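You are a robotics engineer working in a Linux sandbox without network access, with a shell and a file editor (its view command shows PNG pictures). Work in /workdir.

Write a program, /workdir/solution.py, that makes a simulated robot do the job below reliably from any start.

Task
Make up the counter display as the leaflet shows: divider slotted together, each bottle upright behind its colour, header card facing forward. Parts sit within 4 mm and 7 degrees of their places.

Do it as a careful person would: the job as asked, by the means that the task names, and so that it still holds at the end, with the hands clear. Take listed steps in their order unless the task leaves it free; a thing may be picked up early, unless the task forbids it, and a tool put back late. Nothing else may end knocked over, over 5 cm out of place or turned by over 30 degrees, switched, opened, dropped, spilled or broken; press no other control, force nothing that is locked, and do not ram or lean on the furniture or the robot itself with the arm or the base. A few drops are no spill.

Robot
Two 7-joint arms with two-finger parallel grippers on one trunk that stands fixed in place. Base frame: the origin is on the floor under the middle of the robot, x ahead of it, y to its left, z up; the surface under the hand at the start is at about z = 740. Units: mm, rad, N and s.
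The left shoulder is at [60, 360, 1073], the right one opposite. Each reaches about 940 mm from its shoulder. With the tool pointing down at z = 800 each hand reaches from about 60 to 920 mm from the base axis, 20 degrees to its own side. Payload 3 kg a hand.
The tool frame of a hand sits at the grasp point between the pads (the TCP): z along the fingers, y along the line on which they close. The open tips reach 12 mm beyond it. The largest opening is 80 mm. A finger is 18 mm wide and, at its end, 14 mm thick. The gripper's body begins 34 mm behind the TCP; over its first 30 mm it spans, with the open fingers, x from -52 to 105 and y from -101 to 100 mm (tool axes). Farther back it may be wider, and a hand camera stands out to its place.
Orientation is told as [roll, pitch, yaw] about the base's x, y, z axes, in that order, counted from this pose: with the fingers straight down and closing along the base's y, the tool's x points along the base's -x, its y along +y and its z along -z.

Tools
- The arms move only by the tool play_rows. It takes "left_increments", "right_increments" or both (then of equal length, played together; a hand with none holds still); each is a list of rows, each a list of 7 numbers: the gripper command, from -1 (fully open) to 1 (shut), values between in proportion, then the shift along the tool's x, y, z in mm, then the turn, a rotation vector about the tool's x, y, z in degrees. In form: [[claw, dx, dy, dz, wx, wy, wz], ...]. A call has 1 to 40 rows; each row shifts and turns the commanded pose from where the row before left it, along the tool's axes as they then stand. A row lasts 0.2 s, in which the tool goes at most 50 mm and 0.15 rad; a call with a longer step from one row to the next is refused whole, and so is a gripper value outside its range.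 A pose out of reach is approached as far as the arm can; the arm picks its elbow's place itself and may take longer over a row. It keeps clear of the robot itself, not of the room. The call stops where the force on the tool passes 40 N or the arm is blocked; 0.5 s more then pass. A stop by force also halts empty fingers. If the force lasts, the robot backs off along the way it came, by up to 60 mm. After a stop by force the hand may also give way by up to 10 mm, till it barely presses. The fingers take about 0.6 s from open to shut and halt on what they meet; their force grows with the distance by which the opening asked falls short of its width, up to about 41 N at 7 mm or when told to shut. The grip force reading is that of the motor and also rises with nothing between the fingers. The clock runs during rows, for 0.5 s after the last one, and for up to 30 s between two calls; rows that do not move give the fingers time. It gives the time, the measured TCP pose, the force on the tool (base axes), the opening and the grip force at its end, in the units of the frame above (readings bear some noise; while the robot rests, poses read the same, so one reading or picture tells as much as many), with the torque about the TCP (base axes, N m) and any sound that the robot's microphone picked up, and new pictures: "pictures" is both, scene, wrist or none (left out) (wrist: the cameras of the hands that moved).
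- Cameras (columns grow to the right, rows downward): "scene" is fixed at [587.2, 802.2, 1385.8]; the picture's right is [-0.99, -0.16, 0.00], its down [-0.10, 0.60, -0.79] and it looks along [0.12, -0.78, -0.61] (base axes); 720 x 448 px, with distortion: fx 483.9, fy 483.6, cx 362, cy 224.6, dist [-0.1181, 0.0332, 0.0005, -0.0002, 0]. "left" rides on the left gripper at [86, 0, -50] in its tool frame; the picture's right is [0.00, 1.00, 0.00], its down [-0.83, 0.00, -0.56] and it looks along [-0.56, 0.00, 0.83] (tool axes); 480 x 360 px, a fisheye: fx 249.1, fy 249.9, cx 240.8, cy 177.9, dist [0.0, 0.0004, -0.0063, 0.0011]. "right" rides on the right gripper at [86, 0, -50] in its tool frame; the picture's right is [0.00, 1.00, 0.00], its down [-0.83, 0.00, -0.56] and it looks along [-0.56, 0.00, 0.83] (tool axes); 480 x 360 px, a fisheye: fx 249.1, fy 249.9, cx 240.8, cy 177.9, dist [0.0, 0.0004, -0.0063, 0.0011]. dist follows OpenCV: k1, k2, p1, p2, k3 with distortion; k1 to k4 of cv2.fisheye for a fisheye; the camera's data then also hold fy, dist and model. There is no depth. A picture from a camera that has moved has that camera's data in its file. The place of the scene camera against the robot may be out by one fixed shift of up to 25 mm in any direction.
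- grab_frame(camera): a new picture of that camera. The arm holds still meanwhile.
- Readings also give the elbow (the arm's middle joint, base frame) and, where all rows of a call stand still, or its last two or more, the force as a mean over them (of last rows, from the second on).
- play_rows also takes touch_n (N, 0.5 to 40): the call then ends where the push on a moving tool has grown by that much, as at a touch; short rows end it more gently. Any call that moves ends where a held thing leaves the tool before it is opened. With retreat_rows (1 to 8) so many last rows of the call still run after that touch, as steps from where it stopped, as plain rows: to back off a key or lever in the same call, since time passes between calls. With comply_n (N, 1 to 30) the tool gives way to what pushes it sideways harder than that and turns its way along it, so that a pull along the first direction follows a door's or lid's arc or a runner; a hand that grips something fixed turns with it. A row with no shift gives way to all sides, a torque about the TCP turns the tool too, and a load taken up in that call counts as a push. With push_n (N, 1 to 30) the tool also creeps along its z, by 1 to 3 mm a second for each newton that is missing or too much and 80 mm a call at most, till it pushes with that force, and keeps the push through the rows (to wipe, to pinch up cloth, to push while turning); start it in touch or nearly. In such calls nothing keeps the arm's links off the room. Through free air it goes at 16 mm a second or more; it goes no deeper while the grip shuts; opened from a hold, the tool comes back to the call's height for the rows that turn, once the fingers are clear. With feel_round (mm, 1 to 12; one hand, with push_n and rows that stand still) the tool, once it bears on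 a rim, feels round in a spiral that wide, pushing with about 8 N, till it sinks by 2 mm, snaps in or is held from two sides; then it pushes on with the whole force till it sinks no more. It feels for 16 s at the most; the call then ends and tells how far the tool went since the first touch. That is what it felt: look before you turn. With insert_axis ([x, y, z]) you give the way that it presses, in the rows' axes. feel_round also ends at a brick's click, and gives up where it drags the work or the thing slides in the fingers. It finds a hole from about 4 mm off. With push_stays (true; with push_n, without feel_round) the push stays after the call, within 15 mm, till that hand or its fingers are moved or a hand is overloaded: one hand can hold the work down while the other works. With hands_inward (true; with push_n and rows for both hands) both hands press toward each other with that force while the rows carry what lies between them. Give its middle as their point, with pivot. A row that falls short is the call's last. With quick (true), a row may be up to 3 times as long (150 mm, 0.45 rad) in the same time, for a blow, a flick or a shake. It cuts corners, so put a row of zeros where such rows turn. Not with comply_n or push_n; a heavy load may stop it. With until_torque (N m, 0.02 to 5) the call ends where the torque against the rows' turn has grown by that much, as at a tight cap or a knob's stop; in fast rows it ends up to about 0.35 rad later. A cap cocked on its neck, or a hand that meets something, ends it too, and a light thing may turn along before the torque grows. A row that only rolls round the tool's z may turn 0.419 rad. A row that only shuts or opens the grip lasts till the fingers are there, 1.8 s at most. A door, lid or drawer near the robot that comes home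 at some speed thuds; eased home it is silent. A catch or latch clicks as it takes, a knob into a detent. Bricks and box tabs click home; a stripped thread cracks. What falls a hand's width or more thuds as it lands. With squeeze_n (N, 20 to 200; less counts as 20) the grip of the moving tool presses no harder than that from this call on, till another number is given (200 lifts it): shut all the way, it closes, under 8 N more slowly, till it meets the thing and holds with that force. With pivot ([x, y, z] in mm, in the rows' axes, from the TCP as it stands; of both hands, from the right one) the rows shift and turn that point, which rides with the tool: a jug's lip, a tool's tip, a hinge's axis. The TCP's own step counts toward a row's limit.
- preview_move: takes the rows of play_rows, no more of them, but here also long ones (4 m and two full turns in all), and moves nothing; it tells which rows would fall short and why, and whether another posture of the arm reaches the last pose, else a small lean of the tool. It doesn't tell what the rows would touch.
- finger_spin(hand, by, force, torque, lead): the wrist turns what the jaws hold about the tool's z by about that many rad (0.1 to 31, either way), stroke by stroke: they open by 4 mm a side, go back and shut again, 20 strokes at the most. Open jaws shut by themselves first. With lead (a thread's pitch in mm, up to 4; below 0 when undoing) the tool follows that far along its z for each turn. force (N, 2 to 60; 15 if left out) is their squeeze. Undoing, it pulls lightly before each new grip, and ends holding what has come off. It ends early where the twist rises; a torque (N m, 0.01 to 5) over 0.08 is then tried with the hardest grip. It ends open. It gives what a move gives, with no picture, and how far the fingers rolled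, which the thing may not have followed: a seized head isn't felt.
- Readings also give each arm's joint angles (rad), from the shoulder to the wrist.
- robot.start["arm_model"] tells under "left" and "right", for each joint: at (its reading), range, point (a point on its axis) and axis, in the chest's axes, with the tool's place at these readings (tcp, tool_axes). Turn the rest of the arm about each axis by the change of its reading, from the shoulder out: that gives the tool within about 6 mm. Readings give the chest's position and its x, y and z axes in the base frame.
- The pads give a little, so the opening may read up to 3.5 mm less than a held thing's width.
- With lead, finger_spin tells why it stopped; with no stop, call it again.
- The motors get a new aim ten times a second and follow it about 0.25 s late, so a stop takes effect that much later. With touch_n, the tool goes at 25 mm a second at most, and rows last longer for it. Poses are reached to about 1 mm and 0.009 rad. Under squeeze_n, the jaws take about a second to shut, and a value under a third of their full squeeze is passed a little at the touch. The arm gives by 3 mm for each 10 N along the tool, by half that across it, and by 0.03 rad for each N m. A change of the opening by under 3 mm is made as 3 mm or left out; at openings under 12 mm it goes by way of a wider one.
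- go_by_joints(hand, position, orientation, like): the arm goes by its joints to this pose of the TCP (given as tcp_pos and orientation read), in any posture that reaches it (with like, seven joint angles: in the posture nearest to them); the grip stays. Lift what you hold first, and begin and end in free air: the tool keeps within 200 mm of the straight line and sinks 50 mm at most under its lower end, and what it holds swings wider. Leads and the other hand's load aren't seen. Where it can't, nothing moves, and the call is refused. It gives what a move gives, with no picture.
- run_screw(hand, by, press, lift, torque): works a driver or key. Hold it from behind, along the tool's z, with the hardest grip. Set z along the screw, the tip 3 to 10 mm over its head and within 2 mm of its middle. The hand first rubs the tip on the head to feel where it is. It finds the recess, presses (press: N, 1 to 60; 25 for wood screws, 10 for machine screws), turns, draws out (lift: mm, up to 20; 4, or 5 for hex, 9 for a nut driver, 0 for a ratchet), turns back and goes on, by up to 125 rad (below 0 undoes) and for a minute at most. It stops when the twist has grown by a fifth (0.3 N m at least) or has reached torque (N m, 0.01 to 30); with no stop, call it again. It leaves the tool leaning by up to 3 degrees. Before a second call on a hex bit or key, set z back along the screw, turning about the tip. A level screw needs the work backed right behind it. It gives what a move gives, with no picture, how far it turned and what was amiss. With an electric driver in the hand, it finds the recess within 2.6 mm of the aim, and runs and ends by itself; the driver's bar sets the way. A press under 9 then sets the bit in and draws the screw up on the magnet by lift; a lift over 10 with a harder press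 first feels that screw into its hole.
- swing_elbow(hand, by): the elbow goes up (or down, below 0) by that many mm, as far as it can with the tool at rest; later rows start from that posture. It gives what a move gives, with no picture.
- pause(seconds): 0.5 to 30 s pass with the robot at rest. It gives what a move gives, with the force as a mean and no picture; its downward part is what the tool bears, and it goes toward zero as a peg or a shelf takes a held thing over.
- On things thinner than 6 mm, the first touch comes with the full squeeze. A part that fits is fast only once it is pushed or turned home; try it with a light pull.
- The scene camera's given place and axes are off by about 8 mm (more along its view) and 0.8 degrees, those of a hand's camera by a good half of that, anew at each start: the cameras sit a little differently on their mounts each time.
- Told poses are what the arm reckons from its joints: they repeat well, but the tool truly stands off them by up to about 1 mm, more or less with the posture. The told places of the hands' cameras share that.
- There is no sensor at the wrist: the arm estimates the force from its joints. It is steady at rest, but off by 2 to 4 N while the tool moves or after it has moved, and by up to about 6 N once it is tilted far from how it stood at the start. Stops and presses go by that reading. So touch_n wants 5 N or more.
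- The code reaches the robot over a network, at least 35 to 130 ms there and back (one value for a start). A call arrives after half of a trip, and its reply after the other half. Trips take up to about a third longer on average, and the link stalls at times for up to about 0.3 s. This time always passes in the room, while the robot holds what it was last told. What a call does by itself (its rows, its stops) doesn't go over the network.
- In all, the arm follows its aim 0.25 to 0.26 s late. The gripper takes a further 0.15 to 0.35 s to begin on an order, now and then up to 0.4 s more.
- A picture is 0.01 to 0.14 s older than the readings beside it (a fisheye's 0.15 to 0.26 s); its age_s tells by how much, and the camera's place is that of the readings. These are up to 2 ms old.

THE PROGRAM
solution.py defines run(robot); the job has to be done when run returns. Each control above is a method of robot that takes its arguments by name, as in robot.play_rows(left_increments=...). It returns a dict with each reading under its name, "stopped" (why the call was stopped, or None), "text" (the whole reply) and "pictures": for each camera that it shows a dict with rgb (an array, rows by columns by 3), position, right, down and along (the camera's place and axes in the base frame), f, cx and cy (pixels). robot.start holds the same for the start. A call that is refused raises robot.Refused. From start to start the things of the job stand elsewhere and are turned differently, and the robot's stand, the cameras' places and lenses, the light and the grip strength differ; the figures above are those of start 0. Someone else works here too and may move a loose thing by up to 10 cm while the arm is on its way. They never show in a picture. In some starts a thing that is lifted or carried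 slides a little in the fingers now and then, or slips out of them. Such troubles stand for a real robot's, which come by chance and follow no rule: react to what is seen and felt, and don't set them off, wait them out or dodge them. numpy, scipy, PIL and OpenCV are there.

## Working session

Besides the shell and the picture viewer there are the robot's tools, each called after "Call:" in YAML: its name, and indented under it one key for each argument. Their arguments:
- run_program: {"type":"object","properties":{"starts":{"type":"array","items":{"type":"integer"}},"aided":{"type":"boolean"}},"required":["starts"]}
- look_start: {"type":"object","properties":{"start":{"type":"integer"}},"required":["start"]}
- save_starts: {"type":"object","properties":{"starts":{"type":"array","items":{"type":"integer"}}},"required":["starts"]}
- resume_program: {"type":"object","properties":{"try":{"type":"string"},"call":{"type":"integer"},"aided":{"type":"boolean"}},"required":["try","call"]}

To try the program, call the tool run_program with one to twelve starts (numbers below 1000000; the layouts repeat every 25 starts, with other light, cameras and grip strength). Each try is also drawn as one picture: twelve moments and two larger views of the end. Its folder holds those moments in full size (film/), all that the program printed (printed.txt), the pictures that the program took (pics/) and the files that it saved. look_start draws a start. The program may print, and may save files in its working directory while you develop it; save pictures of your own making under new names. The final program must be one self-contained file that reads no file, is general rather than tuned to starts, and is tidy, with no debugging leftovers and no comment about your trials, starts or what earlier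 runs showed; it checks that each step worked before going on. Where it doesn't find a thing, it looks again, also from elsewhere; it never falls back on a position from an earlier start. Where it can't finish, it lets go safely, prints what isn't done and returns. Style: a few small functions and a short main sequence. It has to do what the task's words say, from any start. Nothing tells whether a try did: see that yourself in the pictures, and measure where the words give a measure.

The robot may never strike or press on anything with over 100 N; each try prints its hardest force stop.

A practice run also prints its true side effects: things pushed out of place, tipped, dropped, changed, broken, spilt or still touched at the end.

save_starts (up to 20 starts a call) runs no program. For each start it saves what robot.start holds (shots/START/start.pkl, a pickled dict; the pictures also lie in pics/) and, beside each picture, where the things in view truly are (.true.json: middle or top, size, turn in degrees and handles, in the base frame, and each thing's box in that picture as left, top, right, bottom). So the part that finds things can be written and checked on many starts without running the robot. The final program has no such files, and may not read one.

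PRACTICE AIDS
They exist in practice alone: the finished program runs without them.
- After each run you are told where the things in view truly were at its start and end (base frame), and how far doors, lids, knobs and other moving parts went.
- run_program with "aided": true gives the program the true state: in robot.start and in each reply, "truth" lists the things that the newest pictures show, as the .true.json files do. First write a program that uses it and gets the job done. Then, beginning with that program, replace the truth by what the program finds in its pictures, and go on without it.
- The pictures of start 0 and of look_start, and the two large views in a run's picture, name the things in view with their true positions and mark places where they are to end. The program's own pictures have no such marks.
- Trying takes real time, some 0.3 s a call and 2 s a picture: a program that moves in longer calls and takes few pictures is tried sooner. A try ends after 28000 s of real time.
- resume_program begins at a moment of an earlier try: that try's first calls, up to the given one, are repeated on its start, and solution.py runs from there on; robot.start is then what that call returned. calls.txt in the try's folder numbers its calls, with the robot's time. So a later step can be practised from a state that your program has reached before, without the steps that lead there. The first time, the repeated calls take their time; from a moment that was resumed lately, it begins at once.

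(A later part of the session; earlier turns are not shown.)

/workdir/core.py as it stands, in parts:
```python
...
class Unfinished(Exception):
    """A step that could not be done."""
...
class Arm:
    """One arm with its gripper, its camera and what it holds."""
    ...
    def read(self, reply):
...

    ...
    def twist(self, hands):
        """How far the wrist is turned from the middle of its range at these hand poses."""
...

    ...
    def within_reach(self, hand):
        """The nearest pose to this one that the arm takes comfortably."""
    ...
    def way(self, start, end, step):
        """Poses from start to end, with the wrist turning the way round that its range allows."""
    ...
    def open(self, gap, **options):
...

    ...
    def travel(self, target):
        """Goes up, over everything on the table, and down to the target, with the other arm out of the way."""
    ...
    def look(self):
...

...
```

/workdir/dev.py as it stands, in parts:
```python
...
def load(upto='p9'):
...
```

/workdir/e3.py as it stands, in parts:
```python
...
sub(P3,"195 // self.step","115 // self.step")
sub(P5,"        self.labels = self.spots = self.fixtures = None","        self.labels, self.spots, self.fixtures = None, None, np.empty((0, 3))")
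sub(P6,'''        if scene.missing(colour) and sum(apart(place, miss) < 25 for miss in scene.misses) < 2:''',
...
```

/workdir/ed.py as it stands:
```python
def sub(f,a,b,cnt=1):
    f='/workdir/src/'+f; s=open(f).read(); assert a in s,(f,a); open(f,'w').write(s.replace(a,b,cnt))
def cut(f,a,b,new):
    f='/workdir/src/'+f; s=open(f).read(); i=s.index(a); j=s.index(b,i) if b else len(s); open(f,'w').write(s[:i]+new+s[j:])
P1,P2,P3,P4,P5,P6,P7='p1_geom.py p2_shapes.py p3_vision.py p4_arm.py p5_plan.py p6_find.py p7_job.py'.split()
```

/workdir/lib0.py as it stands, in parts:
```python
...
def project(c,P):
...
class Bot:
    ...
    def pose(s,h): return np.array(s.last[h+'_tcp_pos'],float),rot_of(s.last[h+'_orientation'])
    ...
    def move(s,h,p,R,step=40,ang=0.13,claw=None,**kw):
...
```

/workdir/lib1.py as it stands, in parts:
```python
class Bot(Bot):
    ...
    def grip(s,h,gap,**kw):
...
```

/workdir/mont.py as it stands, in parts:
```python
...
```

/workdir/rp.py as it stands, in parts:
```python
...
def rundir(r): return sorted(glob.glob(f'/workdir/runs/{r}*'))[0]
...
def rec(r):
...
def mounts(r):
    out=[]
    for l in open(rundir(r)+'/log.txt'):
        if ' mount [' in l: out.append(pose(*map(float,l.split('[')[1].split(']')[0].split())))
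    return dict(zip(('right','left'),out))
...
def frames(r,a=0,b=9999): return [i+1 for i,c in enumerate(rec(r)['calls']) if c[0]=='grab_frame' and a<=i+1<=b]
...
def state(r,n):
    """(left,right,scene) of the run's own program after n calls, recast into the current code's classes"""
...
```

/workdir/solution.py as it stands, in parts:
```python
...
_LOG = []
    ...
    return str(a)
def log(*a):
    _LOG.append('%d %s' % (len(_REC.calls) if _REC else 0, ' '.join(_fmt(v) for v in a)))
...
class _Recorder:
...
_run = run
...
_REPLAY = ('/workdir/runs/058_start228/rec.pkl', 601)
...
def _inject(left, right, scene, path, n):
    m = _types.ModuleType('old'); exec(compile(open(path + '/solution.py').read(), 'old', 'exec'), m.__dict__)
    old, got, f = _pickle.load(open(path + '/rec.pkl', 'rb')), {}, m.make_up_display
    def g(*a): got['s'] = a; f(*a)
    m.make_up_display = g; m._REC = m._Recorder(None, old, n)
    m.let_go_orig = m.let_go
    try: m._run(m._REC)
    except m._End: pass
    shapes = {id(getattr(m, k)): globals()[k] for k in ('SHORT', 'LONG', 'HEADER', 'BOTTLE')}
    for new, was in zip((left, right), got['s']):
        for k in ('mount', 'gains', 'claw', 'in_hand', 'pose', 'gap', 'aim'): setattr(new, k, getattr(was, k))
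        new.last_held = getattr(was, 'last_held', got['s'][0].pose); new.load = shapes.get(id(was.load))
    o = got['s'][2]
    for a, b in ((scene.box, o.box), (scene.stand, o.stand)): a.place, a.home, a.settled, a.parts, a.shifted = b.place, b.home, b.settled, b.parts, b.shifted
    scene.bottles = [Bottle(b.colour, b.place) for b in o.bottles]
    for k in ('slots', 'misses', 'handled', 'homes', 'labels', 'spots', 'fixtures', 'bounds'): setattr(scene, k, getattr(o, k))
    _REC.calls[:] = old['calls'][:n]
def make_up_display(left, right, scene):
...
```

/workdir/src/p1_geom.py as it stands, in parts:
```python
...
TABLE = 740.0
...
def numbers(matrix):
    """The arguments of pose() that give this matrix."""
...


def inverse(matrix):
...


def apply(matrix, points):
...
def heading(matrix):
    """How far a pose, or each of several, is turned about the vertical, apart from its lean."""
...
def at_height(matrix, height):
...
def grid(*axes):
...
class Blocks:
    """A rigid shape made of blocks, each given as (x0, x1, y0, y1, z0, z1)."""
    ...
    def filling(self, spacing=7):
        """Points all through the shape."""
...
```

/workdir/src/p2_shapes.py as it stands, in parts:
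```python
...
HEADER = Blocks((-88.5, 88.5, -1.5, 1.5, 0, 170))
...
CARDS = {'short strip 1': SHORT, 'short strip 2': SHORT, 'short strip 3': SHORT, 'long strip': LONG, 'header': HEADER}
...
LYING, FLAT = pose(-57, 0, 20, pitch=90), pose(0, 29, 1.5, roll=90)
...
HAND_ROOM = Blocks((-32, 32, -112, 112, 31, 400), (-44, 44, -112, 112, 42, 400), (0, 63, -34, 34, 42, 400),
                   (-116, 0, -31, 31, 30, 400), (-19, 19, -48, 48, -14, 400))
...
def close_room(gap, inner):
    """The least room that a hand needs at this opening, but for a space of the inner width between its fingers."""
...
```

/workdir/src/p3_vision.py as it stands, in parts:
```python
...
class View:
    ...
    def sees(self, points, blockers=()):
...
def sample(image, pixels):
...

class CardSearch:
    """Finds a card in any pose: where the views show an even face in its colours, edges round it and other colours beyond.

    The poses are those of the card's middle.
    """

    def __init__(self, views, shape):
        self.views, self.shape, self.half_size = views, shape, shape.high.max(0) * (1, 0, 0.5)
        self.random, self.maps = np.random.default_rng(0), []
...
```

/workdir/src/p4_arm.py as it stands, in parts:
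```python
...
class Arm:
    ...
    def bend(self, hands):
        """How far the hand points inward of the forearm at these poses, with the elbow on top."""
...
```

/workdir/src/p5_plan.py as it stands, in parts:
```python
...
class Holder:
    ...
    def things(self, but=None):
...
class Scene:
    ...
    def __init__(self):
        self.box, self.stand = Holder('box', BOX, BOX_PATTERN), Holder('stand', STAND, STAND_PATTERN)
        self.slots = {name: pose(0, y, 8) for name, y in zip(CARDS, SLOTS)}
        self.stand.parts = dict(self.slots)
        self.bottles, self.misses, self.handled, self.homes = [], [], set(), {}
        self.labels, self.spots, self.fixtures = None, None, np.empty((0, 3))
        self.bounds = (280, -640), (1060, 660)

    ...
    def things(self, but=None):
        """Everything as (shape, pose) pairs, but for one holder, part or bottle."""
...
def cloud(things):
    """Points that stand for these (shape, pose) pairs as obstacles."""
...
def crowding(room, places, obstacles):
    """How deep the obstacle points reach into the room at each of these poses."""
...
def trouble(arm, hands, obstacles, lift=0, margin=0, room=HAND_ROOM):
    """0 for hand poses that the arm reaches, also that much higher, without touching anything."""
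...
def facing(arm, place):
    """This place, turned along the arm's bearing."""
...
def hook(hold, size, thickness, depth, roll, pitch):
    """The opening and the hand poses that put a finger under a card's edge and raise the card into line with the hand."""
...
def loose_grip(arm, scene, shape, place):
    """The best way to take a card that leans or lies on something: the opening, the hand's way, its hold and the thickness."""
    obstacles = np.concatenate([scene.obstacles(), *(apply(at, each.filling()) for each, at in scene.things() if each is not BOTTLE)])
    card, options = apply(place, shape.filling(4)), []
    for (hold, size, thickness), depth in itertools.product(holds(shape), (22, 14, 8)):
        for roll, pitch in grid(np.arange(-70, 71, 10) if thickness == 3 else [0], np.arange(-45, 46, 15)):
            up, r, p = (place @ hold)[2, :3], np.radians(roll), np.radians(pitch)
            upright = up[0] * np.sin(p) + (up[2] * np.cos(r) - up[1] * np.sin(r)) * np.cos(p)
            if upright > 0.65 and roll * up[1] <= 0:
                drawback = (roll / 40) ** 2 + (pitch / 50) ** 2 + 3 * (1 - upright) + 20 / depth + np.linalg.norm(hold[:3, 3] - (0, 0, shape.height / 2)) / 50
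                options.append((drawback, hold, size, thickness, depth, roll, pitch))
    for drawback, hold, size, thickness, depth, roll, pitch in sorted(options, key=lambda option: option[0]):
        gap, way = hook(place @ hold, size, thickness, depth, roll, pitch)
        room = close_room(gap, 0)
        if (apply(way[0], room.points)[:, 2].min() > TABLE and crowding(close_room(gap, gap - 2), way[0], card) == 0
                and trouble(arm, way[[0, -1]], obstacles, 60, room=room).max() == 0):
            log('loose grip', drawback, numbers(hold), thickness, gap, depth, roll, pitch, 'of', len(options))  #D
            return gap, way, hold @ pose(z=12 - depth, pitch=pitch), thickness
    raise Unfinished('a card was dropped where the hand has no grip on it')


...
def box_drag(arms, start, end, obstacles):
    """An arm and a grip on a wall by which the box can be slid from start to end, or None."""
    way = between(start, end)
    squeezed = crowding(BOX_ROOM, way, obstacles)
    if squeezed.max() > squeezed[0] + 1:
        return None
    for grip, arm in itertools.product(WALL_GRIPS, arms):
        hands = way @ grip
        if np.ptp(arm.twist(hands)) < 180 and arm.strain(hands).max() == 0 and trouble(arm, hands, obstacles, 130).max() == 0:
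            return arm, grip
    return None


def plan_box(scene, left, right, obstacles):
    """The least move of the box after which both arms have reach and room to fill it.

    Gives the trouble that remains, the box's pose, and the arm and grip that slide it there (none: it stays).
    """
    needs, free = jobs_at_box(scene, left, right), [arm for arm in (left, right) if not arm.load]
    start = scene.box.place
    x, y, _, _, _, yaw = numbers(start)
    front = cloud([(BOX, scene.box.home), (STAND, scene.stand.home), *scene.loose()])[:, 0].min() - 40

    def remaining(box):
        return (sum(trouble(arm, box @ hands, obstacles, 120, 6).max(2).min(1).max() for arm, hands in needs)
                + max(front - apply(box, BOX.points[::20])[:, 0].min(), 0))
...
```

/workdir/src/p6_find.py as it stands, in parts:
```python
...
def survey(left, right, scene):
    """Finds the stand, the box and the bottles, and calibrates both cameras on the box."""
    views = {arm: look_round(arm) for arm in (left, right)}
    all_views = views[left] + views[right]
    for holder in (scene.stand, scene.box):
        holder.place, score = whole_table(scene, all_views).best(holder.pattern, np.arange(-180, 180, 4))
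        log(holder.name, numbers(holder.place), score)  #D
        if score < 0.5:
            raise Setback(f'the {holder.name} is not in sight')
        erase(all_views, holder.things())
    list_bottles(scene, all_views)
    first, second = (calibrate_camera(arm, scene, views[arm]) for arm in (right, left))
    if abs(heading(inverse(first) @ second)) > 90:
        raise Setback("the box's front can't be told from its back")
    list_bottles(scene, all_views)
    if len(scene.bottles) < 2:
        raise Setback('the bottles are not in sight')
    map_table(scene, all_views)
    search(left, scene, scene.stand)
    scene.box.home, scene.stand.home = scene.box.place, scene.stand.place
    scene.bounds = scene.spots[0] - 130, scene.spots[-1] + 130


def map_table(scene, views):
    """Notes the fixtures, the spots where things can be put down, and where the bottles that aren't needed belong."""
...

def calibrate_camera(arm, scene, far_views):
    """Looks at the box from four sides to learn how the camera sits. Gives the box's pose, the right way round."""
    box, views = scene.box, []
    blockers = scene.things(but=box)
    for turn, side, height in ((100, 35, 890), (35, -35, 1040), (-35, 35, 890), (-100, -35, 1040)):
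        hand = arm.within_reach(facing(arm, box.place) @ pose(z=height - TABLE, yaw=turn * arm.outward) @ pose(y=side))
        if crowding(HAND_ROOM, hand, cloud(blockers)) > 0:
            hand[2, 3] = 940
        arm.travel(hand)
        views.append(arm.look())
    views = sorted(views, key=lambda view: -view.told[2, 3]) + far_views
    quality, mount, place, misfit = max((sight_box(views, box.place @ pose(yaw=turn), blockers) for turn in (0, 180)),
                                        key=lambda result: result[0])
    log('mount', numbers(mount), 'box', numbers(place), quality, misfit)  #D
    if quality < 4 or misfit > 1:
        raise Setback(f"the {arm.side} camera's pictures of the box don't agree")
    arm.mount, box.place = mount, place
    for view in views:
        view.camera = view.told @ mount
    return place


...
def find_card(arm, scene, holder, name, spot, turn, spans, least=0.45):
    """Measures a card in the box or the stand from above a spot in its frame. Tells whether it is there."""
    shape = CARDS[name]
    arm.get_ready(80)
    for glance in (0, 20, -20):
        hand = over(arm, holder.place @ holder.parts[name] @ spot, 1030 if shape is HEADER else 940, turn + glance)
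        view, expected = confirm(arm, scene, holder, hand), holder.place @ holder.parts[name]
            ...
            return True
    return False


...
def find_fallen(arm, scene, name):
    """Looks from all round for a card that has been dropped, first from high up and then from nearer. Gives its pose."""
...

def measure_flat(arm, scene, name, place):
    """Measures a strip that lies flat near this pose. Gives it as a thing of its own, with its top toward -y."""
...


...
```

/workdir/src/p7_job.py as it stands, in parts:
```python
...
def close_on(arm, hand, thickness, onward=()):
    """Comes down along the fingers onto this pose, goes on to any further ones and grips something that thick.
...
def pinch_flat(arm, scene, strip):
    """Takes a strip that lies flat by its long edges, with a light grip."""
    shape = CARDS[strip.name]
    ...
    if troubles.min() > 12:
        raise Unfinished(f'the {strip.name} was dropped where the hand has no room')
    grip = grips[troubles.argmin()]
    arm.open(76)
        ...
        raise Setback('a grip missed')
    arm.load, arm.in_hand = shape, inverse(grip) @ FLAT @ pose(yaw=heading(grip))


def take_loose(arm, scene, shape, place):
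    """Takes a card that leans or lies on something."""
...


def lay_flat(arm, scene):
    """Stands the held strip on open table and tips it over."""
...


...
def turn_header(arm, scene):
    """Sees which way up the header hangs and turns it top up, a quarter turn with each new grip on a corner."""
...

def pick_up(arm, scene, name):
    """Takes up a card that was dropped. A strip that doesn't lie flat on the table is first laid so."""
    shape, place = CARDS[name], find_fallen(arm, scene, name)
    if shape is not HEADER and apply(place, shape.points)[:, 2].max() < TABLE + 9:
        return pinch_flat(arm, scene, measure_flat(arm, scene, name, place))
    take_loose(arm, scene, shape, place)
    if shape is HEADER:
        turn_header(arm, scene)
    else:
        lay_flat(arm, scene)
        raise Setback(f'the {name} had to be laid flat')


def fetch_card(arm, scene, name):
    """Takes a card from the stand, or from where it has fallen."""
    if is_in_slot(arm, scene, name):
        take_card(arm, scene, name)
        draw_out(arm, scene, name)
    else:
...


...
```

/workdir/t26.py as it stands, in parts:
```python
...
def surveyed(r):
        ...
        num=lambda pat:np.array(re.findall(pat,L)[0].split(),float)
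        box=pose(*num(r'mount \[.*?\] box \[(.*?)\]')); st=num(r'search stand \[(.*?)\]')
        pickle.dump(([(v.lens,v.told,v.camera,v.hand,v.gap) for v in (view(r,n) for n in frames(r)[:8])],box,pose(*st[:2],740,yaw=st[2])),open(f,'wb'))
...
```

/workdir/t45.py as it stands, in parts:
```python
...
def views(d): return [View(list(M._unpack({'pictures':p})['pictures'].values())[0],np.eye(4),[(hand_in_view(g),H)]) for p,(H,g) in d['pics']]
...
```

View /workdir/v/a.png

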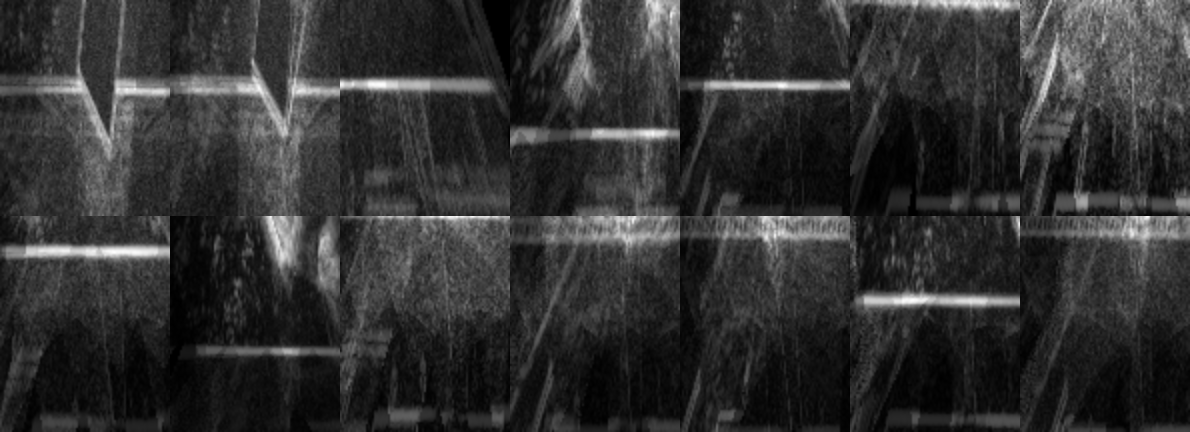

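```bash
cd /workdir && cat > t65.py <<'EOF'
from rp import *
import glob,os,re
def table_edge(views, front):
    xs, ys, total = np.arange(front - 220, front + 10), np.arange(-400, 500, 15), 0
    for view in views:
        points = grid(xs, ys, [TABLE])
        colours = sample(view.smooth, view.project(points).reshape(len(xs), -1, 2))
        seen = view.sees(points).reshape(len(xs), -1)
        change = np.linalg.norm(colours[4:] - colours[:-4], axis=2) / (colours[4:].mean(2) + 30) * seen[4:] * seen[:-4]
        total += (change / (change + 0.1)).sum(1)
    total = total - uniform_filter1d(total, 41)
    return xs[total.argmax() + 2], total.max(), total[np.abs(np.arange(len(total))-total.argmax())>15].max()
for d in sorted(glob.glob('runs/04[258]_*/rec.pkl')):
    r=d.split('/')[1]
    try:
        L=open(rundir(r)+'/log.txt').read()
        n=int([l for l in L.split('\n') if ' search stand' in l][0].split()[0])
        sc=state(r,n+1); front=min(p[0,3] for _,p in sc.things()); lo=cloud(sc.things())[:,0].min()
        vs=[view(r,k) for k in frames(r,0,n)]
        a=table_edge(vs[:8],front); b=table_edge(vs,front)
        print(r,len(vs),round(front),round(lo),np.round(a),np.round(b),flush=True)
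    except Exception as e: print(r,repr(e))
EOF
timeout 570 python t65.py
```

```text
042_start200 17 590 570 [510.  61.  34.] [521. 123.  35.]
042_start201 17 565 545 [519.  63.  48.] [521. 140.  48.]
042_start202 17 595 575 [519.  65.  59.] [521. 144.  59.]
042_start203 17 490 470 [371.  84.   4.] [371. 171.   7.]
042_start204 17 390 361 [323.  23.   6.] [322. 104.  28.]
042_start205 17 590 570 [519.  70.  41.] [521. 165.  39.]
042_start207 17 509 488 [418.  91.   7.] [422. 163.   9.]
042_start208 17 375 355 [321.  14.   4.] [322. 106.  40.]
042_start209 17 635 615 [511.  61.  61.] [522. 135.  61.]
042_start211 17 560 525 [467.  46.  39.] [472. 164.  35.]
042_start215 17 520 500 [470.  57.  52.] [471. 170.  54.]
045_start216 17 605 585 [471.  48.  38.] [471. 141.  51.]
045_start217 17 585 564 [456.  65.  62.] [522. 158.  62.]
045_start218 17 600 580 [520.  65.  63.] [522. 144.  62.]
045_start219 17 555 535 [471.  64.  47.] [472. 160.  45.]
045_start220 17 490 470 [420.  88.   5.] [421. 170.   7.]
045_start221 17 495 475 [419.  88.   4.] [421. 179.  19.]
045_start222 17 471 450 [419.  80.   5.] [423. 129.  31.]
045_start223 17 615 595 [456.  61.  61.] [522. 152.  61.]
```

```bash
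cd /workdir && cat > e.py <<'EOF'
from ed import *
sub(P3,'''class CardSearch:''','''def front_edge(views, front):
    """The x of the table's front edge: the sharpest line across the table's plane short of this x."""
    xs, ys, total = np.arange(front - 220, front + 10), np.arange(-400, 500, 15), 0
    points = grid(xs, ys, [TABLE])
    for view in views:
        colours, seen = sample(view.smooth, view.project(points).reshape(len(xs), -1, 2)), view.sees(points).reshape(len(xs), -1)
        change = np.linalg.norm(colours[4:] - colours[:-4], axis=2) / (colours[4:].mean(2) + 30) * seen[4:] * seen[:-4]
        total += (change / (change + 0.1)).sum(1)
    return xs[2 + (total - uniform_filter1d(total, 41)).argmax()]


class CardSearch:''')
sub(P4,"        self.labels, self.spots, self.fixtures = None, None, np.empty((0, 3))","        self.labels = self.spots = self.edge = None\n        self.fixtures = np.empty((0, 3))")
sub(P6,"    map_table(scene, all_views)\n","    map_table(scene, all_views)\n    scene.edge = front_edge(views[left] + views[right], scene.spots[0, 0])\n    log('edge', scene.edge)  #D\n")
cut(P6,"def calibrate_camera(","    quality, mount, place, misfit = max(",'''def calibrate_camera(arm, scene, views):
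    """Adds views of the box from four sides to learn how the camera sits. Gives the box's pose, the right way round."""
    box, near_views = scene.box, []
    blockers = scene.things(but=box)
    for turn, side, height in ((100, 35, 890), (35, -35, 1040), (-35, 35, 890), (-100, -35, 1040)):
        hand = arm.within_reach(facing(arm, box.place) @ pose(z=height - TABLE, yaw=turn * arm.outward) @ pose(y=side))
        if crowding(HAND_ROOM, hand, cloud(blockers)) > 0:
            hand[2, 3] = 940
        arm.travel(hand)
        near_views.append(arm.look())
    views[:0] = sorted(near_views, key=lambda view: -view.told[2, 3])
''')
sub(P5,'''        if (apply(way[0], room.points)[:, 2].min() > TABLE and crowding(close_room(gap, gap - 2), way[0], card) == 0
''','''        x, _, z = apply(way[0], room.points).T
        if (not ((x > scene.edge - 4) & (z < TABLE)).any() and crowding(close_room(gap, gap - 2), way[0], card) == 0
''')
sub(P5,'''    raise Unfinished('a card was dropped where the hand has no grip on it')
''','''    return None


def drag_hands(arm, scene, shape, place):
    """From where to where a press on its middle drags a lying card, on the first stretch of its way to the table's edge."""
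    obstacles, middle = scene.obstacles(), apply(place, (0, 0, shape.height / 2))
    room = Blocks((-shape.half_length - 6, shape.half_length + 6, -90, 90, -6, shape.height + 6))
    ahead = min(scene.edge + 35 - middle[0], 0)
    routes = [np.r_[np.linspace((0, 0, 0), (0, aside, 0), 9), np.linspace((0, aside, 0), (ahead, aside + slant * ahead, 0), 9)]
              for aside in range(-300, 301, 50) for slant in (0, 0.4, -0.4, 1, -1, 2, -2)]
    for route in sorted(routes, key=lambda route: np.linalg.norm(np.diff(route, axis=0), axis=1).sum()):
        squeezed = crowding(room, np.array([pose(*shift) @ place for shift in route]), obstacles)
        stretch = route[8] if route[8].any() else route[-1]
        stretch = stretch * 120 / max(np.linalg.norm(stretch), 120)
        hands = np.array([[pose(*middle + shift, yaw=yaw) @ pose(z=13.5) for shift in (0, stretch)] for yaw in range(0, 360, 30)])
        troubles = trouble(arm, hands, obstacles, 60).max(1)
        if squeezed.max() < squeezed[0] + 3 and troubles.min() == 0 and abs(place[2, 1]) > 0.8:
            return hands[troubles.argmin()]
    raise Unfinished('a card was dropped where the hand has no grip on it')
''')
sub(P5,'''the hand's way, its hold and the thickness."""''','''the hand's way, its hold and the thickness."""''')
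cut(P7,"def take_loose(","def lay_flat",'''def take_loose(arm, shape, gap, way, hold, thickness):
    """Takes a card that leans, lies on something or juts out over the table's edge."""
    arm.open(gap)
    arm.travel(way[0] @ pose(z=50))
    close_on(arm, way[0], thickness, way[1:])
    arm.load, arm.in_hand = shape, inverse(hold)
    arm.move(pose(z=40) @ arm.aim, step=8, touch_n=10)


def drag(arm, start, end):
    """Presses the fingertips on a lying card and drags it along."""
    arm.open(10)
    arm.travel(pose(z=20) @ start)
    arm.move(pose(z=-8) @ start, step=2, touch_n=5)
    arm.move(at_height(end, arm.aim[2, 3]), step=8, push_n=8)
    arm.last_held = arm.pose


''')
cut(P7,"def pick_up(","def fetch_card",'''def pick_up(arm, scene, name):
    """Takes up a card that was dropped. A strip is first laid flat; a card that offers no grip is dragged till it does."""
    shape = CARDS[name]
    for _ in range(10):
        place = find_fallen(arm, scene, name)
        if shape is not HEADER and lies_flat(shape, place) and pinch_flat(arm, scene, measure_flat(arm, scene, name, place)):
            return
        if grip := loose_grip(arm, scene, shape, place):
            take_loose(arm, shape, *grip)
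            if shape is HEADER:
                return turn_header(arm, scene)
            lay_flat(arm, scene)
        else:
            drag(arm, *drag_hands(arm, scene, shape, place))
    raise Unfinished(f"the {name} was dropped and can't be picked up")


''')
sub(P7,'''    """Takes a strip that lies flat by its long edges, with a light grip."""''','''    """Takes a strip that lies flat by its long edges, with a light grip. Tells whether there was room for that."""''')
sub(P7,"        raise Unfinished(f'the {strip.name} was dropped where the hand has no room')\n","        return False\n")
sub(P7,"inverse(grip) @ FLAT @ pose(yaw=heading(grip))\n","inverse(grip) @ FLAT @ pose(yaw=heading(grip))\n    return True\n")
sub(P6,"def measure_flat(",'''def lies_flat(shape, place):
    return apply(place, shape.points)[:, 2].max() < TABLE + 9


def measure_flat(''')
EOF
python e.py
sed -i "s/^    _REC.calls\[:\] = old/    scene.edge = getattr(o, 'edge', None) or front_edge([View(_unpack(c[2])['pictures'][a.side], a.mount, a.gains, []) for c in old['calls'][:60] for a in (left, right) if c[0] == 'grab_frame' and c[1]['camera'] == a.side], scene.spots[0, 0]); log('edge', scene.edge)\n&/" inject.txt
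sed -i "s/^def log(\*a):/import warnings as _w; _w.filterwarnings('ignore', 'Gimbal')\n&/" harness.txt
./inj 059 641 "_SEED=1; _N[0]=2; _FRACTION=(0.8,1.3)" xh.txt
```

```text
059_start228 641Traceback (most recent call last):
  File "/workdir/e.py", line 14, in <module>
    sub(P4,"        self.labels, self.spots, self.fixtures = None, None, np.empty((0, 3))","        self.labels = self.spots = self.edge = None\n        self.fixtures = np.empty((0, 3))")
    ~~~^^^^^^^^^^^^^^^^^^^^^^^^^^^^^^^^^^^^^^^^^^^^^^^^^^^^^^^^^^^^^^^^^^^^^^^^^^^^^^^^^^^^^^^^^^^^^^^^^^^^^^^^^^^^^^^^^^^^^^^^^^^^^^^^^^^^^^^^^^^^^^^^^^^^^^^^^^^^^^^^^^^^^^^^^^^^^^^^^^^^
  File "/workdir/ed.py", line 2, in sub
    f='/workdir/src/'+f; s=open(f).read(); assert a in s,(f,a); open(f,'w').write(s.replace(a,b,cnt))
                                                  ^^^^^^
AssertionError: ('/workdir/src/p4_arm.py', '        self.labels, self.spots, self.fixtures = None, None, np.empty((0, 3))')
```

Call:
resume_program:
  try: "059_start228"
  call: 641
  aided: true

```text
start 228: the program ran to its end; ended at 1095 s after 31 calls; force stops 0; side effects: none; picture: runs/061_start228/film.png
truly, at the start (base frame, mm): counter box middle [620.0, 122.0, 771.0], turned 101.0 degrees; long divider strip middle [747.0, 333.0, 777.0], turned -87.0 degrees; short divider strip middle [582.0, 324.0, 777.0], turned -87.0 degrees; short divider strip middle [637.0, 327.0, 777.0], turned -87.0 degrees; short divider strip middle [692.0, 330.0, 777.0], turned -87.0 degrees; header card middle [800.0, 336.0, 833.0], turned -87.0 degrees; blue display bottle middle [496.0, -132.0, 797.0], turned -148.0 degrees; white display bottle middle [488.0, -215.0, 797.0], turned -98.0 degrees; pink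 display bottle middle [509.0, -339.0, 797.0], turned -86.0 degrees; orange display bottle middle [639.0, -82.0, 797.0], turned -100.0 degrees; blue display bottle middle [575.0, -327.0, 797.0], turned -89.0 degrees; white display bottle middle [720.0, -70.0, 797.0], turned -100.0 degrees; orange display bottle middle [715.0, -258.0, 797.0], turned -112.0 degrees; pink display bottle middle [774.0, -321.0, 797.0], turned -95.0 degrees; purple display bottle middle [575.0, -232.0, 797.0], turned -67.0 degrees; strip stand middle [692.0, 330.0, 752.0], turned -87.0 degrees
truly, at the end (base frame, mm): counter box middle [569.0, 67.0, 771.0], turned 70.0 degrees; long divider strip middle [572.0, 66.0, 773.0], turned 69.0 degrees; short divider strip middle [572.0, 66.0, 773.0], turned 160.0 degrees; short divider strip middle [556.0, 24.0, 773.0], turned 161.0 degrees; short divider strip middle [588.0, 108.0, 773.0], turned 160.0 degrees; header card middle [425.0, 90.0, 741.0], turned 65.0 degrees; blue display bottle middle [575.0, 137.0, 801.0], turned -62.0 degrees; white display bottle middle [584.0, 37.0, 801.0], turned -2.0 degrees; pink display bottle middle [526.0, 10.0, 801.0], turned 26.0 degrees; orange display bottle middle [559.0, 95.0, 801.0], turned -11.0 degrees; blue display bottle middle [618.0, 122.0, 801.0], turned 22.0 degrees; white display bottle middle [542.0, 54.0, 801.0], turned -9.0 degrees; orange display bottle middle [602.0, 80.0, 801.0], turned -6.0 degrees; pink display bottle middle [570.0, -6.0, 801.0], turned 16.0 degrees; purple display bottle middle [575.0, -232.0, 797.0], turned -67.0 degrees
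Stopped: a card was dropped where the hand has no grip on it.
Not in the display: the header.
```

```bash
cd /workdir && W=150 ./lg 061 0 1500 | grep -v -e 'confirm stand' -e find_card | head -70
```

```text
0 edge 371.00
656 fallen [424.9 90.5 739.2 90.3 0.4 -114.9] 1.18
671 fallen [424.8 90.7 740.9 90.7 0.1 -114.8] 1.33
671 STOPPED a card was dropped where the hand has no grip on it
672 cpu 90.21
```

```bash
cd /workdir && python - <<'EOF'
s=open('e.py').read()
i=s.index('sub(P4,"        self.labels')
s='from ed import *\n'+s[i:].replace('sub(P4,"        self.labels','sub(P5,"        self.labels')
exec(s)
EOF
grep -n "^class Scene" src/*.py; ./inj 059 641 "_SEED=1; _N[0]=2; _FRACTION=(0.8,1.3)" xh.txt
cat > off.py <<'EOF'
# run solution.py offline over its replay, up to the first live call
import types,sys
m=types.ModuleType('s'); exec(compile(open('/workdir/solution.py').read(),'s','exec'),m.__dict__)
import pickle
r=sys.argv[1] if len(sys.argv)>1 else None
import glob
old=pickle.load(open(glob.glob(f'/workdir/runs/{r}*')[0]+'/rec.pkl' if r else m._REPLAY[0],'rb'))
m._REC=m._Recorder(None,old,int(sys.argv[2]) if r else m._REPLAY[1])
try: m._run(m._REC)
except m._End: pass
print('\n'.join(l[:150] for l in m._LOG[-6:]))
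EOF
python off.py 061 671
```

```text
src/p5_plan.py:26:class Scene:
059_start228 641
660   l swing [486.4 123.9 1000.0 0.0 0.0 -151.5] e [-0.1 0.1 0.1 0.2 -0.1 -0.2] 
663   l swing [414.5 159.7 1000.0 0.0 0.0 -81.5] e [-0.4 0.4 0.4 -0.0 -0.3 -0.0] 
666   l swing [356.3 104.4 1000.0 0.0 0.0 -11.5] e [0.1 -0.2 0.2 -0.1 0.0 0.2] 
669   l swing [388.4 30.7 1000.0 0.0 0.0 58.5] e [-0.1 -0.7 0.0 0.2 0.0 0.1] 
671 fallen [424.8 90.7 740.9 90.7 0.1 -114.8] 1.33
671 loose grip 5.36 [88.5 0.0 149.0 -0.0 90.0 0.0] 3 56 22 -50.00 0.00 of 1449
```

```bash
cd /workdir && ./inj 061 671 "_SEED=1; _N[0]=2; _FRACTION=(0.8,1.3)" xh.txt && python off.py
```

```text
061_start228 671
Stopped: a card was dropped where the hand has no grip on it.
0 edge 371.00
```

Call:
resume_program:
  try: "061_start228"
  call: 671
  aided: true

```text
start 228: the program ran to its end; ended at 1717 s after 300 calls; force stops 0; side effects: none; picture: runs/062_start228/film.png
truly, at the start (base frame, mm): counter box middle [620.0, 122.0, 771.0], turned 101.0 degrees; long divider strip middle [747.0, 333.0, 777.0], turned -87.0 degrees; short divider strip middle [582.0, 324.0, 777.0], turned -87.0 degrees; short divider strip middle [637.0, 327.0, 777.0], turned -87.0 degrees; short divider strip middle [692.0, 330.0, 777.0], turned -87.0 degrees; header card middle [800.0, 336.0, 833.0], turned -87.0 degrees; blue display bottle middle [496.0, -132.0, 797.0], turned -148.0 degrees; white display bottle middle [488.0, -215.0, 797.0], turned -98.0 degrees; pink display bottle middle [509.0, -339.0, 797.0], turned -86.0 degrees; orange display bottle middle [639.0, -82.0, 797.0], turned -100.0 degrees; blue display bottle middle [575.0, -327.0, 797.0], turned -89.0 degrees; white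 display bottle middle [720.0, -70.0, 797.0], turned -100.0 degrees; orange display bottle middle [715.0, -258.0, 797.0], turned -112.0 degrees; pink display bottle middle [774.0, -321.0, 797.0], turned -95.0 degrees; purple display bottle middle [575.0, -232.0, 797.0], turned -67.0 degrees; strip stand middle [692.0, 330.0, 752.0], turned -87.0 degrees
truly, at the end (base frame, mm): counter box middle [568.0, 66.0, 771.0], turned 70.0 degrees; long divider strip middle [571.0, 65.0, 773.0], turned 70.0 degrees; short divider strip middle [572.0, 65.0, 773.0], turned 160.0 degrees; short divider strip middle [556.0, 23.0, 773.0], turned 161.0 degrees; short divider strip middle [587.0, 108.0, 773.0], turned 161.0 degrees; header card middle [527.0, 82.0, 829.0], turned 70.0 degrees; blue display bottle middle [574.0, 136.0, 801.0], turned -61.0 degrees; white display bottle middle [584.0, 36.0, 801.0], turned -2.0 degrees; pink display bottle middle [526.0, 9.0, 801.0], turned 26.0 degrees; orange display bottle middle [558.0, 94.0, 801.0], turned -10.0 degrees; blue display bottle middle [617.0, 121.0, 801.0], turned 22.0 degrees; white display bottle middle [542.0, 53.0, 801.0], turned -8.0 degrees; orange display bottle middle [602.0, 79.0, 801.0], turned -5.0 degrees; pink display bottle middle [569.0, -7.0, 801.0], turned 16.0 degrees; purple display bottle middle [575.0, -232.0, 797.0], turned -67.0 degrees
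Stopped: a card was dropped where the hand has no grip on it.
The display is made up.
```

```bash
cd /workdir && W=150 ./lg 062 0 1500 | grep -v -e 'confirm stand' -e find_card | head -70
```

```text
0 edge 371.00
686 fallen [425.1 90.6 739.6 90.3 0.2 64.9] 1.18
701 fallen [425.1 90.7 740.7 89.7 0.2 65.1] 1.33
701 loose grip 5.35 [-88.5 0.0 21.0 0.0 -90.0 0.0] 3 56 22 -50.00 0.00 of 1428
713 quarters 1 [0.89 0.06 -0.06 0.16]
730 FORCED header 1.29 [-39.9 81.0 279.9 0.0 23.5 0.1]
731 truth (([466.0 24.0 825.0] 70.00 0))
731 SETBACK forced
747 fallen [466.3 25.4 825.1 0.6 0.1 69.4] 0.56
762 fallen [466.0 25.1 824.8 0.5 0.0 69.4] 0.77
762 loose grip 2.61 [0.0 0.0 170.0 0.0 0.0 0.0] 3 16 22 0.00 0.00 of 987
774 quarters 0 [1.3 0.22 0.03 0.40]
784 FORCED header 1.28 [-39.6 79.4 281.2 -0.4 0.4 0.1]
785 truth (([480.0 66.0 801.0] 70.00 45))
785 SETBACK forced
801 fallen [480.4 66.2 799.2 134.5 -0.1 -110.3] 1.14
816 fallen [480.4 66.2 799.8 134.5 -0.2 -110.3] 1.20
816 loose grip 3.84 [70.8 0.0 0.0 180.0 0.0 180.0] 3 24 22 -20.00 -15.00 of 1596
822   l [463.8 -2.8 884.7 26.2 -13.3 63.1] e [1.3 0.1 3.8 0.6 0.2 0.1] g 2.40 F (-0.20 0.30 8.30) ASTRAY
823   l [465.4 -3.1 928.3 26.8 -13.2 63.4] e [-1.2 -0.3 -4.3 -0.6 -0.1 0.3] g 2.20 F (-2.90 0.70 -0.40) ASTRAY
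828 quarters 0 [-0.09 0.50 1.2 0.25]
838 FORCED header 1.24 [-41.2 80.5 280.5 -0.0 14.0 0.1]
839 truth (([377.0 28.0 741.0] 104.00 90))
839 SETBACK forced
855 fallen [375.7 28.8 739.8 89.6 0.5 103.6] 1.26
870 fallen [376.3 28.6 740.9 90.4 0.3 103.5] 1.41
870 loose grip 4.86 [0.0 0.0 0.0 180.0 0.0 180.0] 3 56 22 -50.00 0.00 of 1428
882 quarters -2 [0.54 0.27 -0.10 -0.11]
906 FORCED header 1.16 [-39.7 79.8 278.3 0.1 0.2 -0.2]
907 truth (([479.0 67.0 800.0] 70.00 46))
907 SETBACK forced
923 fallen [479.8 67.4 798.8 134.0 -0.1 -110.1] 1.16
938 fallen [479.6 67.6 799.4 134.0 -0.2 -110.1] 1.21
938 loose grip 3.85 [70.8 0.0 0.0 180.0 0.0 180.0] 3 24 22 -20.00 -15.00 of 1596
950 quarters 0 [-0.32 0.37 0.66 0.10]
959 confirm box [568.6 68.0 69.7] moved [1.5 0.5 0.2] 0.96
959 corner -4.40 0.60 0.91 -0.58
959 looks right True
962 entered [-0.3 0.5 2.7 0.1 -0.0 0.1]
963 seated [-0.2 0.3 0.2 0.1 -0.0 0.1]
970 confirm box [567.7 67.3 70.0] moved [-1.0 0.6 0.3] 0.95
971 cpu 132.08
```

```bash
cd /workdir && sed -i "s/    m.let_go_orig = m.let_go/    m.print = lambda *a: None/" inject.txt && ./inj 057 543 "_SEED=2; _N[0]=1; _FRACTION=(0.1,0.9)" xh.txt && python off.py
```

```text
057_start228 543
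0 edge 371.00
```

Call:
resume_program:
  try: "057_start228"
  call: 543
  aided: true

```text
start 228: the program ran to its end; ended at 3668 s after 1609 calls; force stops 0; side effects: none; picture: runs/063_start228/film.png
truly, at the start (base frame, mm): counter box middle [620.0, 122.0, 771.0], turned 101.0 degrees; long divider strip middle [747.0, 333.0, 777.0], turned -87.0 degrees; short divider strip middle [582.0, 324.0, 777.0], turned -87.0 degrees; short divider strip middle [637.0, 327.0, 777.0], turned -87.0 degrees; short divider strip middle [692.0, 330.0, 777.0], turned -87.0 degrees; header card middle [800.0, 336.0, 833.0], turned -87.0 degrees; blue display bottle middle [496.0, -132.0, 797.0], turned -148.0 degrees; white display bottle middle [488.0, -215.0, 797.0], turned -98.0 degrees; pink display bottle middle [509.0, -339.0, 797.0], turned -86.0 degrees; orange display bottle middle [639.0, -82.0, 797.0], turned -100.0 degrees; blue display bottle middle [575.0, -327.0, 797.0], turned -89.0 degrees; white display bottle middle [720.0, -70.0, 797.0], turned -100.0 degrees; orange display bottle middle [715.0, -258.0, 797.0], turned -112.0 degrees; pink display bottle middle [774.0, -321.0, 797.0], turned -95.0 degrees; purple display bottle middle [575.0, -232.0, 797.0], turned -67.0 degrees; strip stand middle [692.0, 330.0, 752.0], turned -87.0 degrees
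truly, at the end (base frame, mm): counter box middle [569.0, 67.0, 771.0], turned 70.0 degrees; long divider strip middle [572.0, 66.0, 773.0], turned 69.0 degrees; short divider strip middle [572.0, 66.0, 773.0], turned 160.0 degrees; short divider strip middle [556.0, 24.0, 773.0], turned 161.0 degrees; short divider strip middle [588.0, 108.0, 773.0], turned 160.0 degrees; header card middle [437.0, 448.0, 741.0], turned -17.0 degrees; blue display bottle middle [575.0, 137.0, 801.0], turned -62.0 degrees; white display bottle middle [584.0, 37.0, 801.0], turned -2.0 degrees; pink display bottle middle [526.0, 10.0, 801.0], turned 26.0 degrees; orange display bottle middle [559.0, 95.0, 801.0], turned -11.0 degrees; blue display bottle middle [618.0, 122.0, 801.0], turned 22.0 degrees; white display bottle middle [542.0, 54.0, 801.0], turned -9.0 degrees; orange display bottle middle [602.0, 80.0, 801.0], turned -6.0 degrees; pink display bottle middle [570.0, -6.0, 801.0], turned 16.0 degrees; purple display bottle middle [575.0, -232.0, 797.0], turned -67.0 degrees
Stopped: a grip missed.
Not in the display: the header.
```

```bash
cd /workdir && W=150 ./lg 063 0 2500 | grep -v -e 'confirm stand' -e find_card -e forced | awk '$2=="fallen"{n++; if(n%2)next} {print}' | head -70
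```

```text
0 edge 371.00
584 fallen [791.5 510.4 740.6 -89.5 0.3 -49.8] 1.35
590   l [671.8 510.3 990.0 0.0 -0.0 0.1] e [-1.0 -1.0 -4.6 0.0 0.3 0.3] g 10.30 F (-2.30 1.30 0.00) ASTRAY
622 fallen [678.8 511.0 741.0 -89.3 -0.0 -49.5] 1.35
627   l [558.8 511.0 755.5 0.0 0.0 0.0] e [3.9 -0.5 -0.2 0.2 -0.3 0.1] g 9.90 F (2.50 -0.40 7.80) ASTRAY
628   l [562.7 510.5 990.0 0.2 -0.3 0.1] e [-1.5 1.5 -4.6 -0.3 0.4 -0.0] g 9.90 F (-2.70 0.50 1.00) ASTRAY
660 fallen [569.3 509.9 740.6 -89.2 -0.1 -48.9] 1.34
666   l [449.7 510.2 990.0 0.0 -0.0 -0.1] e [-0.3 -0.1 -3.8 0.1 0.0 -0.3] g 10.30 F (-1.50 -0.40 -1.70) ASTRAY
698 fallen [459.2 510.6 740.5 -89.0 0.2 -48.8] 1.29
704   l [406.6 510.8 990.0 0.0 -0.0 0.0] e [-0.9 -1.2 -4.1 0.1 0.2 0.2] g 10.60 F (-0.70 -0.50 -0.90) ASTRAY
736 fallen [410.2 511.2 740.7 -89.4 -0.2 -48.8] 1.32
736 loose grip 5.00 [-88.5 0.0 63.7 0.0 -90.0 0.0] 3 56 22 50.00 0.00 of 1449
748 quarters 1 [0.94 -0.02 -0.11 0.14]
764 FORCED header 0.71 [77.2 112.6 249.0 0.1 11.9 -28.5]
765 truth (([487.0 171.0 825.0] 43.00 0))
796 fallen [487.4 171.6 824.4 0.8 -0.0 42.6] 0.93
796 loose grip 2.61 [0.0 0.0 170.0 0.0 0.0 0.0] 3 16 22 0.00 0.00 of 1008
808 quarters 0 [1.3 0.14 0.07 0.37]
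818 FORCED header 0.17 [389.3 185.4 217.1 -0.1 15.0 -104.4]
819 truth (([577.0 572.0 741.0] -33.00 90))
850 fallen [577.4 573.8 741.0 -89.2 0.0 -33.6] 1.28
856   l [457.7 573.9 990.0 0.0 0.0 0.0] e [-0.8 -0.2 -3.6 0.1 0.2 0.1] g 9.90 F (-2.60 0.30 0.10) ASTRAY
888 fallen [468.6 574.6 740.9 -89.4 0.5 -32.9] 1.23
894   l [406.7 574.8 990.0 0.0 -0.1 0.1] e [-0.7 0.2 -4.6 -0.3 0.2 0.2] g 9.90 F (-0.60 -0.40 -1.50) ASTRAY
926 fallen [410.7 576.4 741.0 -89.3 -0.2 -32.8] 1.23
926 loose grip 5.00 [-88.5 0.0 63.7 0.0 -90.0 0.0] 3 56 22 50.00 0.00 of 1449
938 quarters 1 [1.00 -0.01 -0.20 0.22]
954 FORCED header 0.42 [266.2 165.9 249.1 0.1 0.2 -75.2]
955 truth (([551.0 462.0 741.0] -4.00 90))
995 fallen [551.3 463.4 741.0 -89.3 -0.4 -4.3] 1.35
1001   l [432.0 463.5 990.0 0.0 -0.0 -0.0] e [-0.1 0.2 -4.5 0.1 0.2 -0.1] g 9.90 F (-0.30 0.30 -1.60) ASTRAY
1033 fallen [438.7 463.9 741.4 -89.5 0.6 -4.3] 1.29
1033 loose grip 7.17 [-88.5 0.0 85.0 0.0 -90.0 0.0] 3 32 8 50.00 30.00 of 1449
1041 SETBACK a grip missed
1073 fallen [442.3 462.9 740.9 -89.1 -0.0 -4.1] 1.30
1110 fallen [408.9 462.3 741.0 -89.4 0.4 -3.5] 1.26
1110 loose grip 5.78 [-88.5 0.0 127.7 0.0 -90.0 0.0] 3 56 22 50.00 30.00 of 1449
1118 SETBACK a grip missed
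1150 fallen [433.4 468.2 741.1 -89.3 -0.0 -12.2] 1.30
1150 loose grip 7.14 [-88.5 0.0 63.7 0.0 -90.0 0.0] 3 40 8 60.00 15.00 of 1449
1158 SETBACK a grip missed
1190 fallen [434.8 468.0 741.2 -89.4 0.1 -12.0] 1.31
1190 loose grip 7.14 [-88.5 0.0 63.7 0.0 -90.0 0.0] 3 40 8 60.00 15.00 of 1449
1198 SETBACK a grip missed
1230 fallen [436.6 468.0 740.9 -89.5 0.0 -12.1] 1.30
1230 loose grip 7.14 [-88.5 0.0 63.7 0.0 -90.0 0.0] 3 40 8 60.00 15.00 of 1428
1238 SETBACK a grip missed
1270 fallen [438.0 467.9 741.2 -89.3 0.2 -12.1] 1.32
1270 loose grip 7.23 [-88.5 0.0 63.7 0.0 -90.0 0.0] 3 32 8 50.00 30.00 of 1449
1278 SETBACK a grip missed
1310 fallen [441.7 466.8 740.9 -89.1 -0.2 -11.7] 1.31
1310 loose grip 7.38 [-88.5 0.0 42.3 0.0 -90.0 0.0] 3 32 8 50.00 30.00 of 1449
1318 SETBACK a grip missed
1350 fallen [444.0 466.0 741.1 -89.1 -0.3 -11.1] 1.28
1350 loose grip 7.60 [-88.5 0.0 21.0 0.0 -90.0 0.0] 3 32 8 50.00 30.00 of 1449
1358 SETBACK a grip missed
1390 fallen [446.3 465.4 741.2 -89.5 0.2 -10.5] 1.30
1390 loose grip 7.60 [-88.5 0.0 21.0 0.0 -90.0 0.0] 3 32 8 50.00 30.00 of 1428
1398 SETBACK a grip missed
1430 fallen [449.3 464.5 740.8 -89.2 0.1 -9.7] 1.31
1467 fallen [414.2 465.5 740.8 -89.2 -0.5 -9.8] 1.24
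1467 loose grip 5.83 [-88.5 0.0 127.7 0.0 -90.0 0.0] 3 40 14 50.00 15.00 of 1449
1475 SETBACK a grip missed
1507 fallen [421.0 465.5 741.5 -89.7 -0.1 -11.5] 1.29
1507 loose grip 5.68 [-88.5 0.0 106.3 0.0 -90.0 0.0] 3 40 14 50.00 15.00 of 1428
1515 SETBACK a grip missed
1547 fallen [438.3 465.8 741.1 -89.4 0.1 -15.6] 1.30
1547 loose grip 7.23 [-88.5 0.0 63.7 0.0 -90.0 0.0] 3 32 8 50.00 30.00 of 1449
1555 SETBACK a grip missed
1587 fallen [445.0 464.1 740.8 -89.3 -0.1 -15.4] 1.31
```

```bash
cd /workdir && W=170 ./lg 063 736 742 all; W=170 ./lg 063 1110 1118 all; cat > t66.py <<'EOF'
from rp import *
from t62 import getstate
def fake(side):
    a=Arm.__new__(Arm); a.side=side; a.outward=1 if side=='left' else -1; a.shoulder=np.array([60,360*a.outward,1073]); return a
arm=fake('left'); place=pose(408.9,462.3,741.0,-89.4,0.4,-3.5)@pose(z=-85)
hold=pose(-88.5,0,85,pitch=-90)
for roll in (40,50,60):
  for pitch in (0,15,30):
    gap,way=hook(place@hold,177,3,22,roll,pitch); x,_,z=apply(way[0],close_room(gap,0).points).T
    print(roll,pitch,gap,np.round(numbers(way[0])),'table',((x>367)&(z<TABLE)).sum(),'card',round(crowding(close_room(gap,gap-2),way[0],apply(place,HEADER.filling(4))),1),'twist',np.round(arm.twist(way[[0,-1]])),'bend',np.round(arm.bend(way[[0,-1]])),np.round(arm.bend(pose(z=60)@way[[0,-1]])))
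EOF
python t66.py
```

```text
736 fallen [410.2 511.2 740.7 -89.4 -0.2 -48.8] 1.32
736 loose grip 5.00 [-88.5 0.0 63.7 0.0 -90.0 0.0] 3 56 22 50.00 0.00 of 1449
737   l [469.8 474.5 999.9 0.0 0.0 124.8] e [-0.0 0.0 0.0 0.0 0.0 -0.2] g 56.10 F (-1.20 1.80 -0.50) 
738   l swing [330.3 569.4 990.0 -40.2 -0.6 41.2] e [0.2 -0.1 -0.4 0.2 0.1 -0.0] 
739   l [330.3 569.4 785.9 -40.2 -0.6 41.2] e [-0.1 -0.5 -0.4 -0.0 -0.2 -0.0] g 56.10 F (0.70 -0.30 -2.10) 
740   l [330.3 569.4 785.8 -40.2 -0.6 41.2] e [-0.1 -0.5 -0.3 -0.0 -0.3 0.0] g 56.10 F (0.80 -0.30 -2.20) 
741   l [381.1 510.0 867.1 -40.2 -0.6 41.2] e [-0.4 0.2 0.6 -0.0 -0.3 0.0] g 56.10 F (-1.60 1.50 -2.20) 
742   l [380.9 510.0 867.2 -40.2 -0.7 41.2] e [-0.1 0.1 0.9 -0.4 -0.2 0.2] g 2.20 F (0.00 1.20 -0.30) 
1110 fallen [408.9 462.3 741.0 -89.4 0.4 -3.5] 1.26
1110 loose grip 5.78 [-88.5 0.0 127.7 0.0 -90.0 0.0] 3 56 22 50.00 30.00 of 1449
1111   l [433.9 397.8 999.8 0.1 -0.1 111.4] e [-0.4 0.1 0.3 -0.1 -0.0 -0.1] g 56.10 F (-2.60 0.10 -0.80) 
1112   l swing [321.6 535.1 990.0 -43.5 22.1 66.3] e [0.1 -0.2 -0.0 -0.1 0.1 0.2] 
1113   l [321.6 535.1 782.9 -43.5 22.1 66.3] e [1.1 0.3 -0.0 0.2 0.2 -0.4] g 56.10 F (0.40 0.30 -1.80) 
1114   l [321.6 535.1 782.9 -43.5 22.1 66.3] e [0.4 -0.1 0.5 0.3 -0.0 -0.3] g 56.10 F (-0.10 0.60 -2.40) 
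1115   l [394.5 504.7 868.3 -43.5 22.1 66.3] e [0.8 0.0 0.2 0.1 -0.2 0.0] g 56.10 F (-1.70 -1.20 -2.10) 
1116   l [394.6 504.9 868.2 -43.5 22.1 66.4] e [0.4 -0.0 0.3 0.1 -0.2 0.0] g 0.00 F (-1.80 -1.30 -2.00) 
1117   l [394.6 505.0 868.3 -43.4 22.1 66.4] e [0.3 -0.0 0.2 0.1 -0.1 0.0] g 56.10 F (-1.80 -1.20 -2.10) 
1118   l [368.6 531.6 901.8 -43.4 22.0 66.3] e [-0.2 0.3 0.1 0.0 -0.2 0.1] g 56.10 F (-1.40 0.10 -1.90) 
1118 SETBACK a grip missed
40 0 40 [338. 467. 747. -50.  -1.  86.] table 0 card 0.0 twist [110. 113.] bend [-73. -63.] [-68. -50.]
40 15 40 [338. 467. 747. -50.   9.  75.] table 0 card 0.0 twist [103. 106.] bend [-59. -43.] [-49. -26.]
40 30 40 [338. 467. 747. -53.  18.  63.] table 0 card 8.1 twist [96. 99.] bend [-20.  -8.] [-8.  8.]
50 0 56 [345. 466. 749. -40.  -1.  86.] table 0 card 0.0 twist [111. 114.] bend [-66. -44.] [-60. -24.]
50 15 56 [345. 466. 749. -40.  11.  77.] table 0 card 0.0 twist [105. 109.] bend [-48. -24.] [-37.  -6.]
50 30 56 [345. 466. 749. -43.  22.  66.] table 0 card 8.3 twist [100. 103.] bend [-16.   3.] [-4. 18.]
60 0 72 [353. 466. 748. -30.  -1.  86.] table 0 card 0.0 twist [111. 116.] bend [-56. -20.] [-44.  -2.]
60 15 72 [353. 466. 748. -30.  12.  79.] table 1 card 0.0 twist [108. 112.] bend [-36.  -5.] [-23.  10.]
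60 30 72 [353. 466. 748. -33.  25.  71.] table 2 card 5.2 twist [103. 108.] bend [-8. 14.] [ 4. 28.]
```

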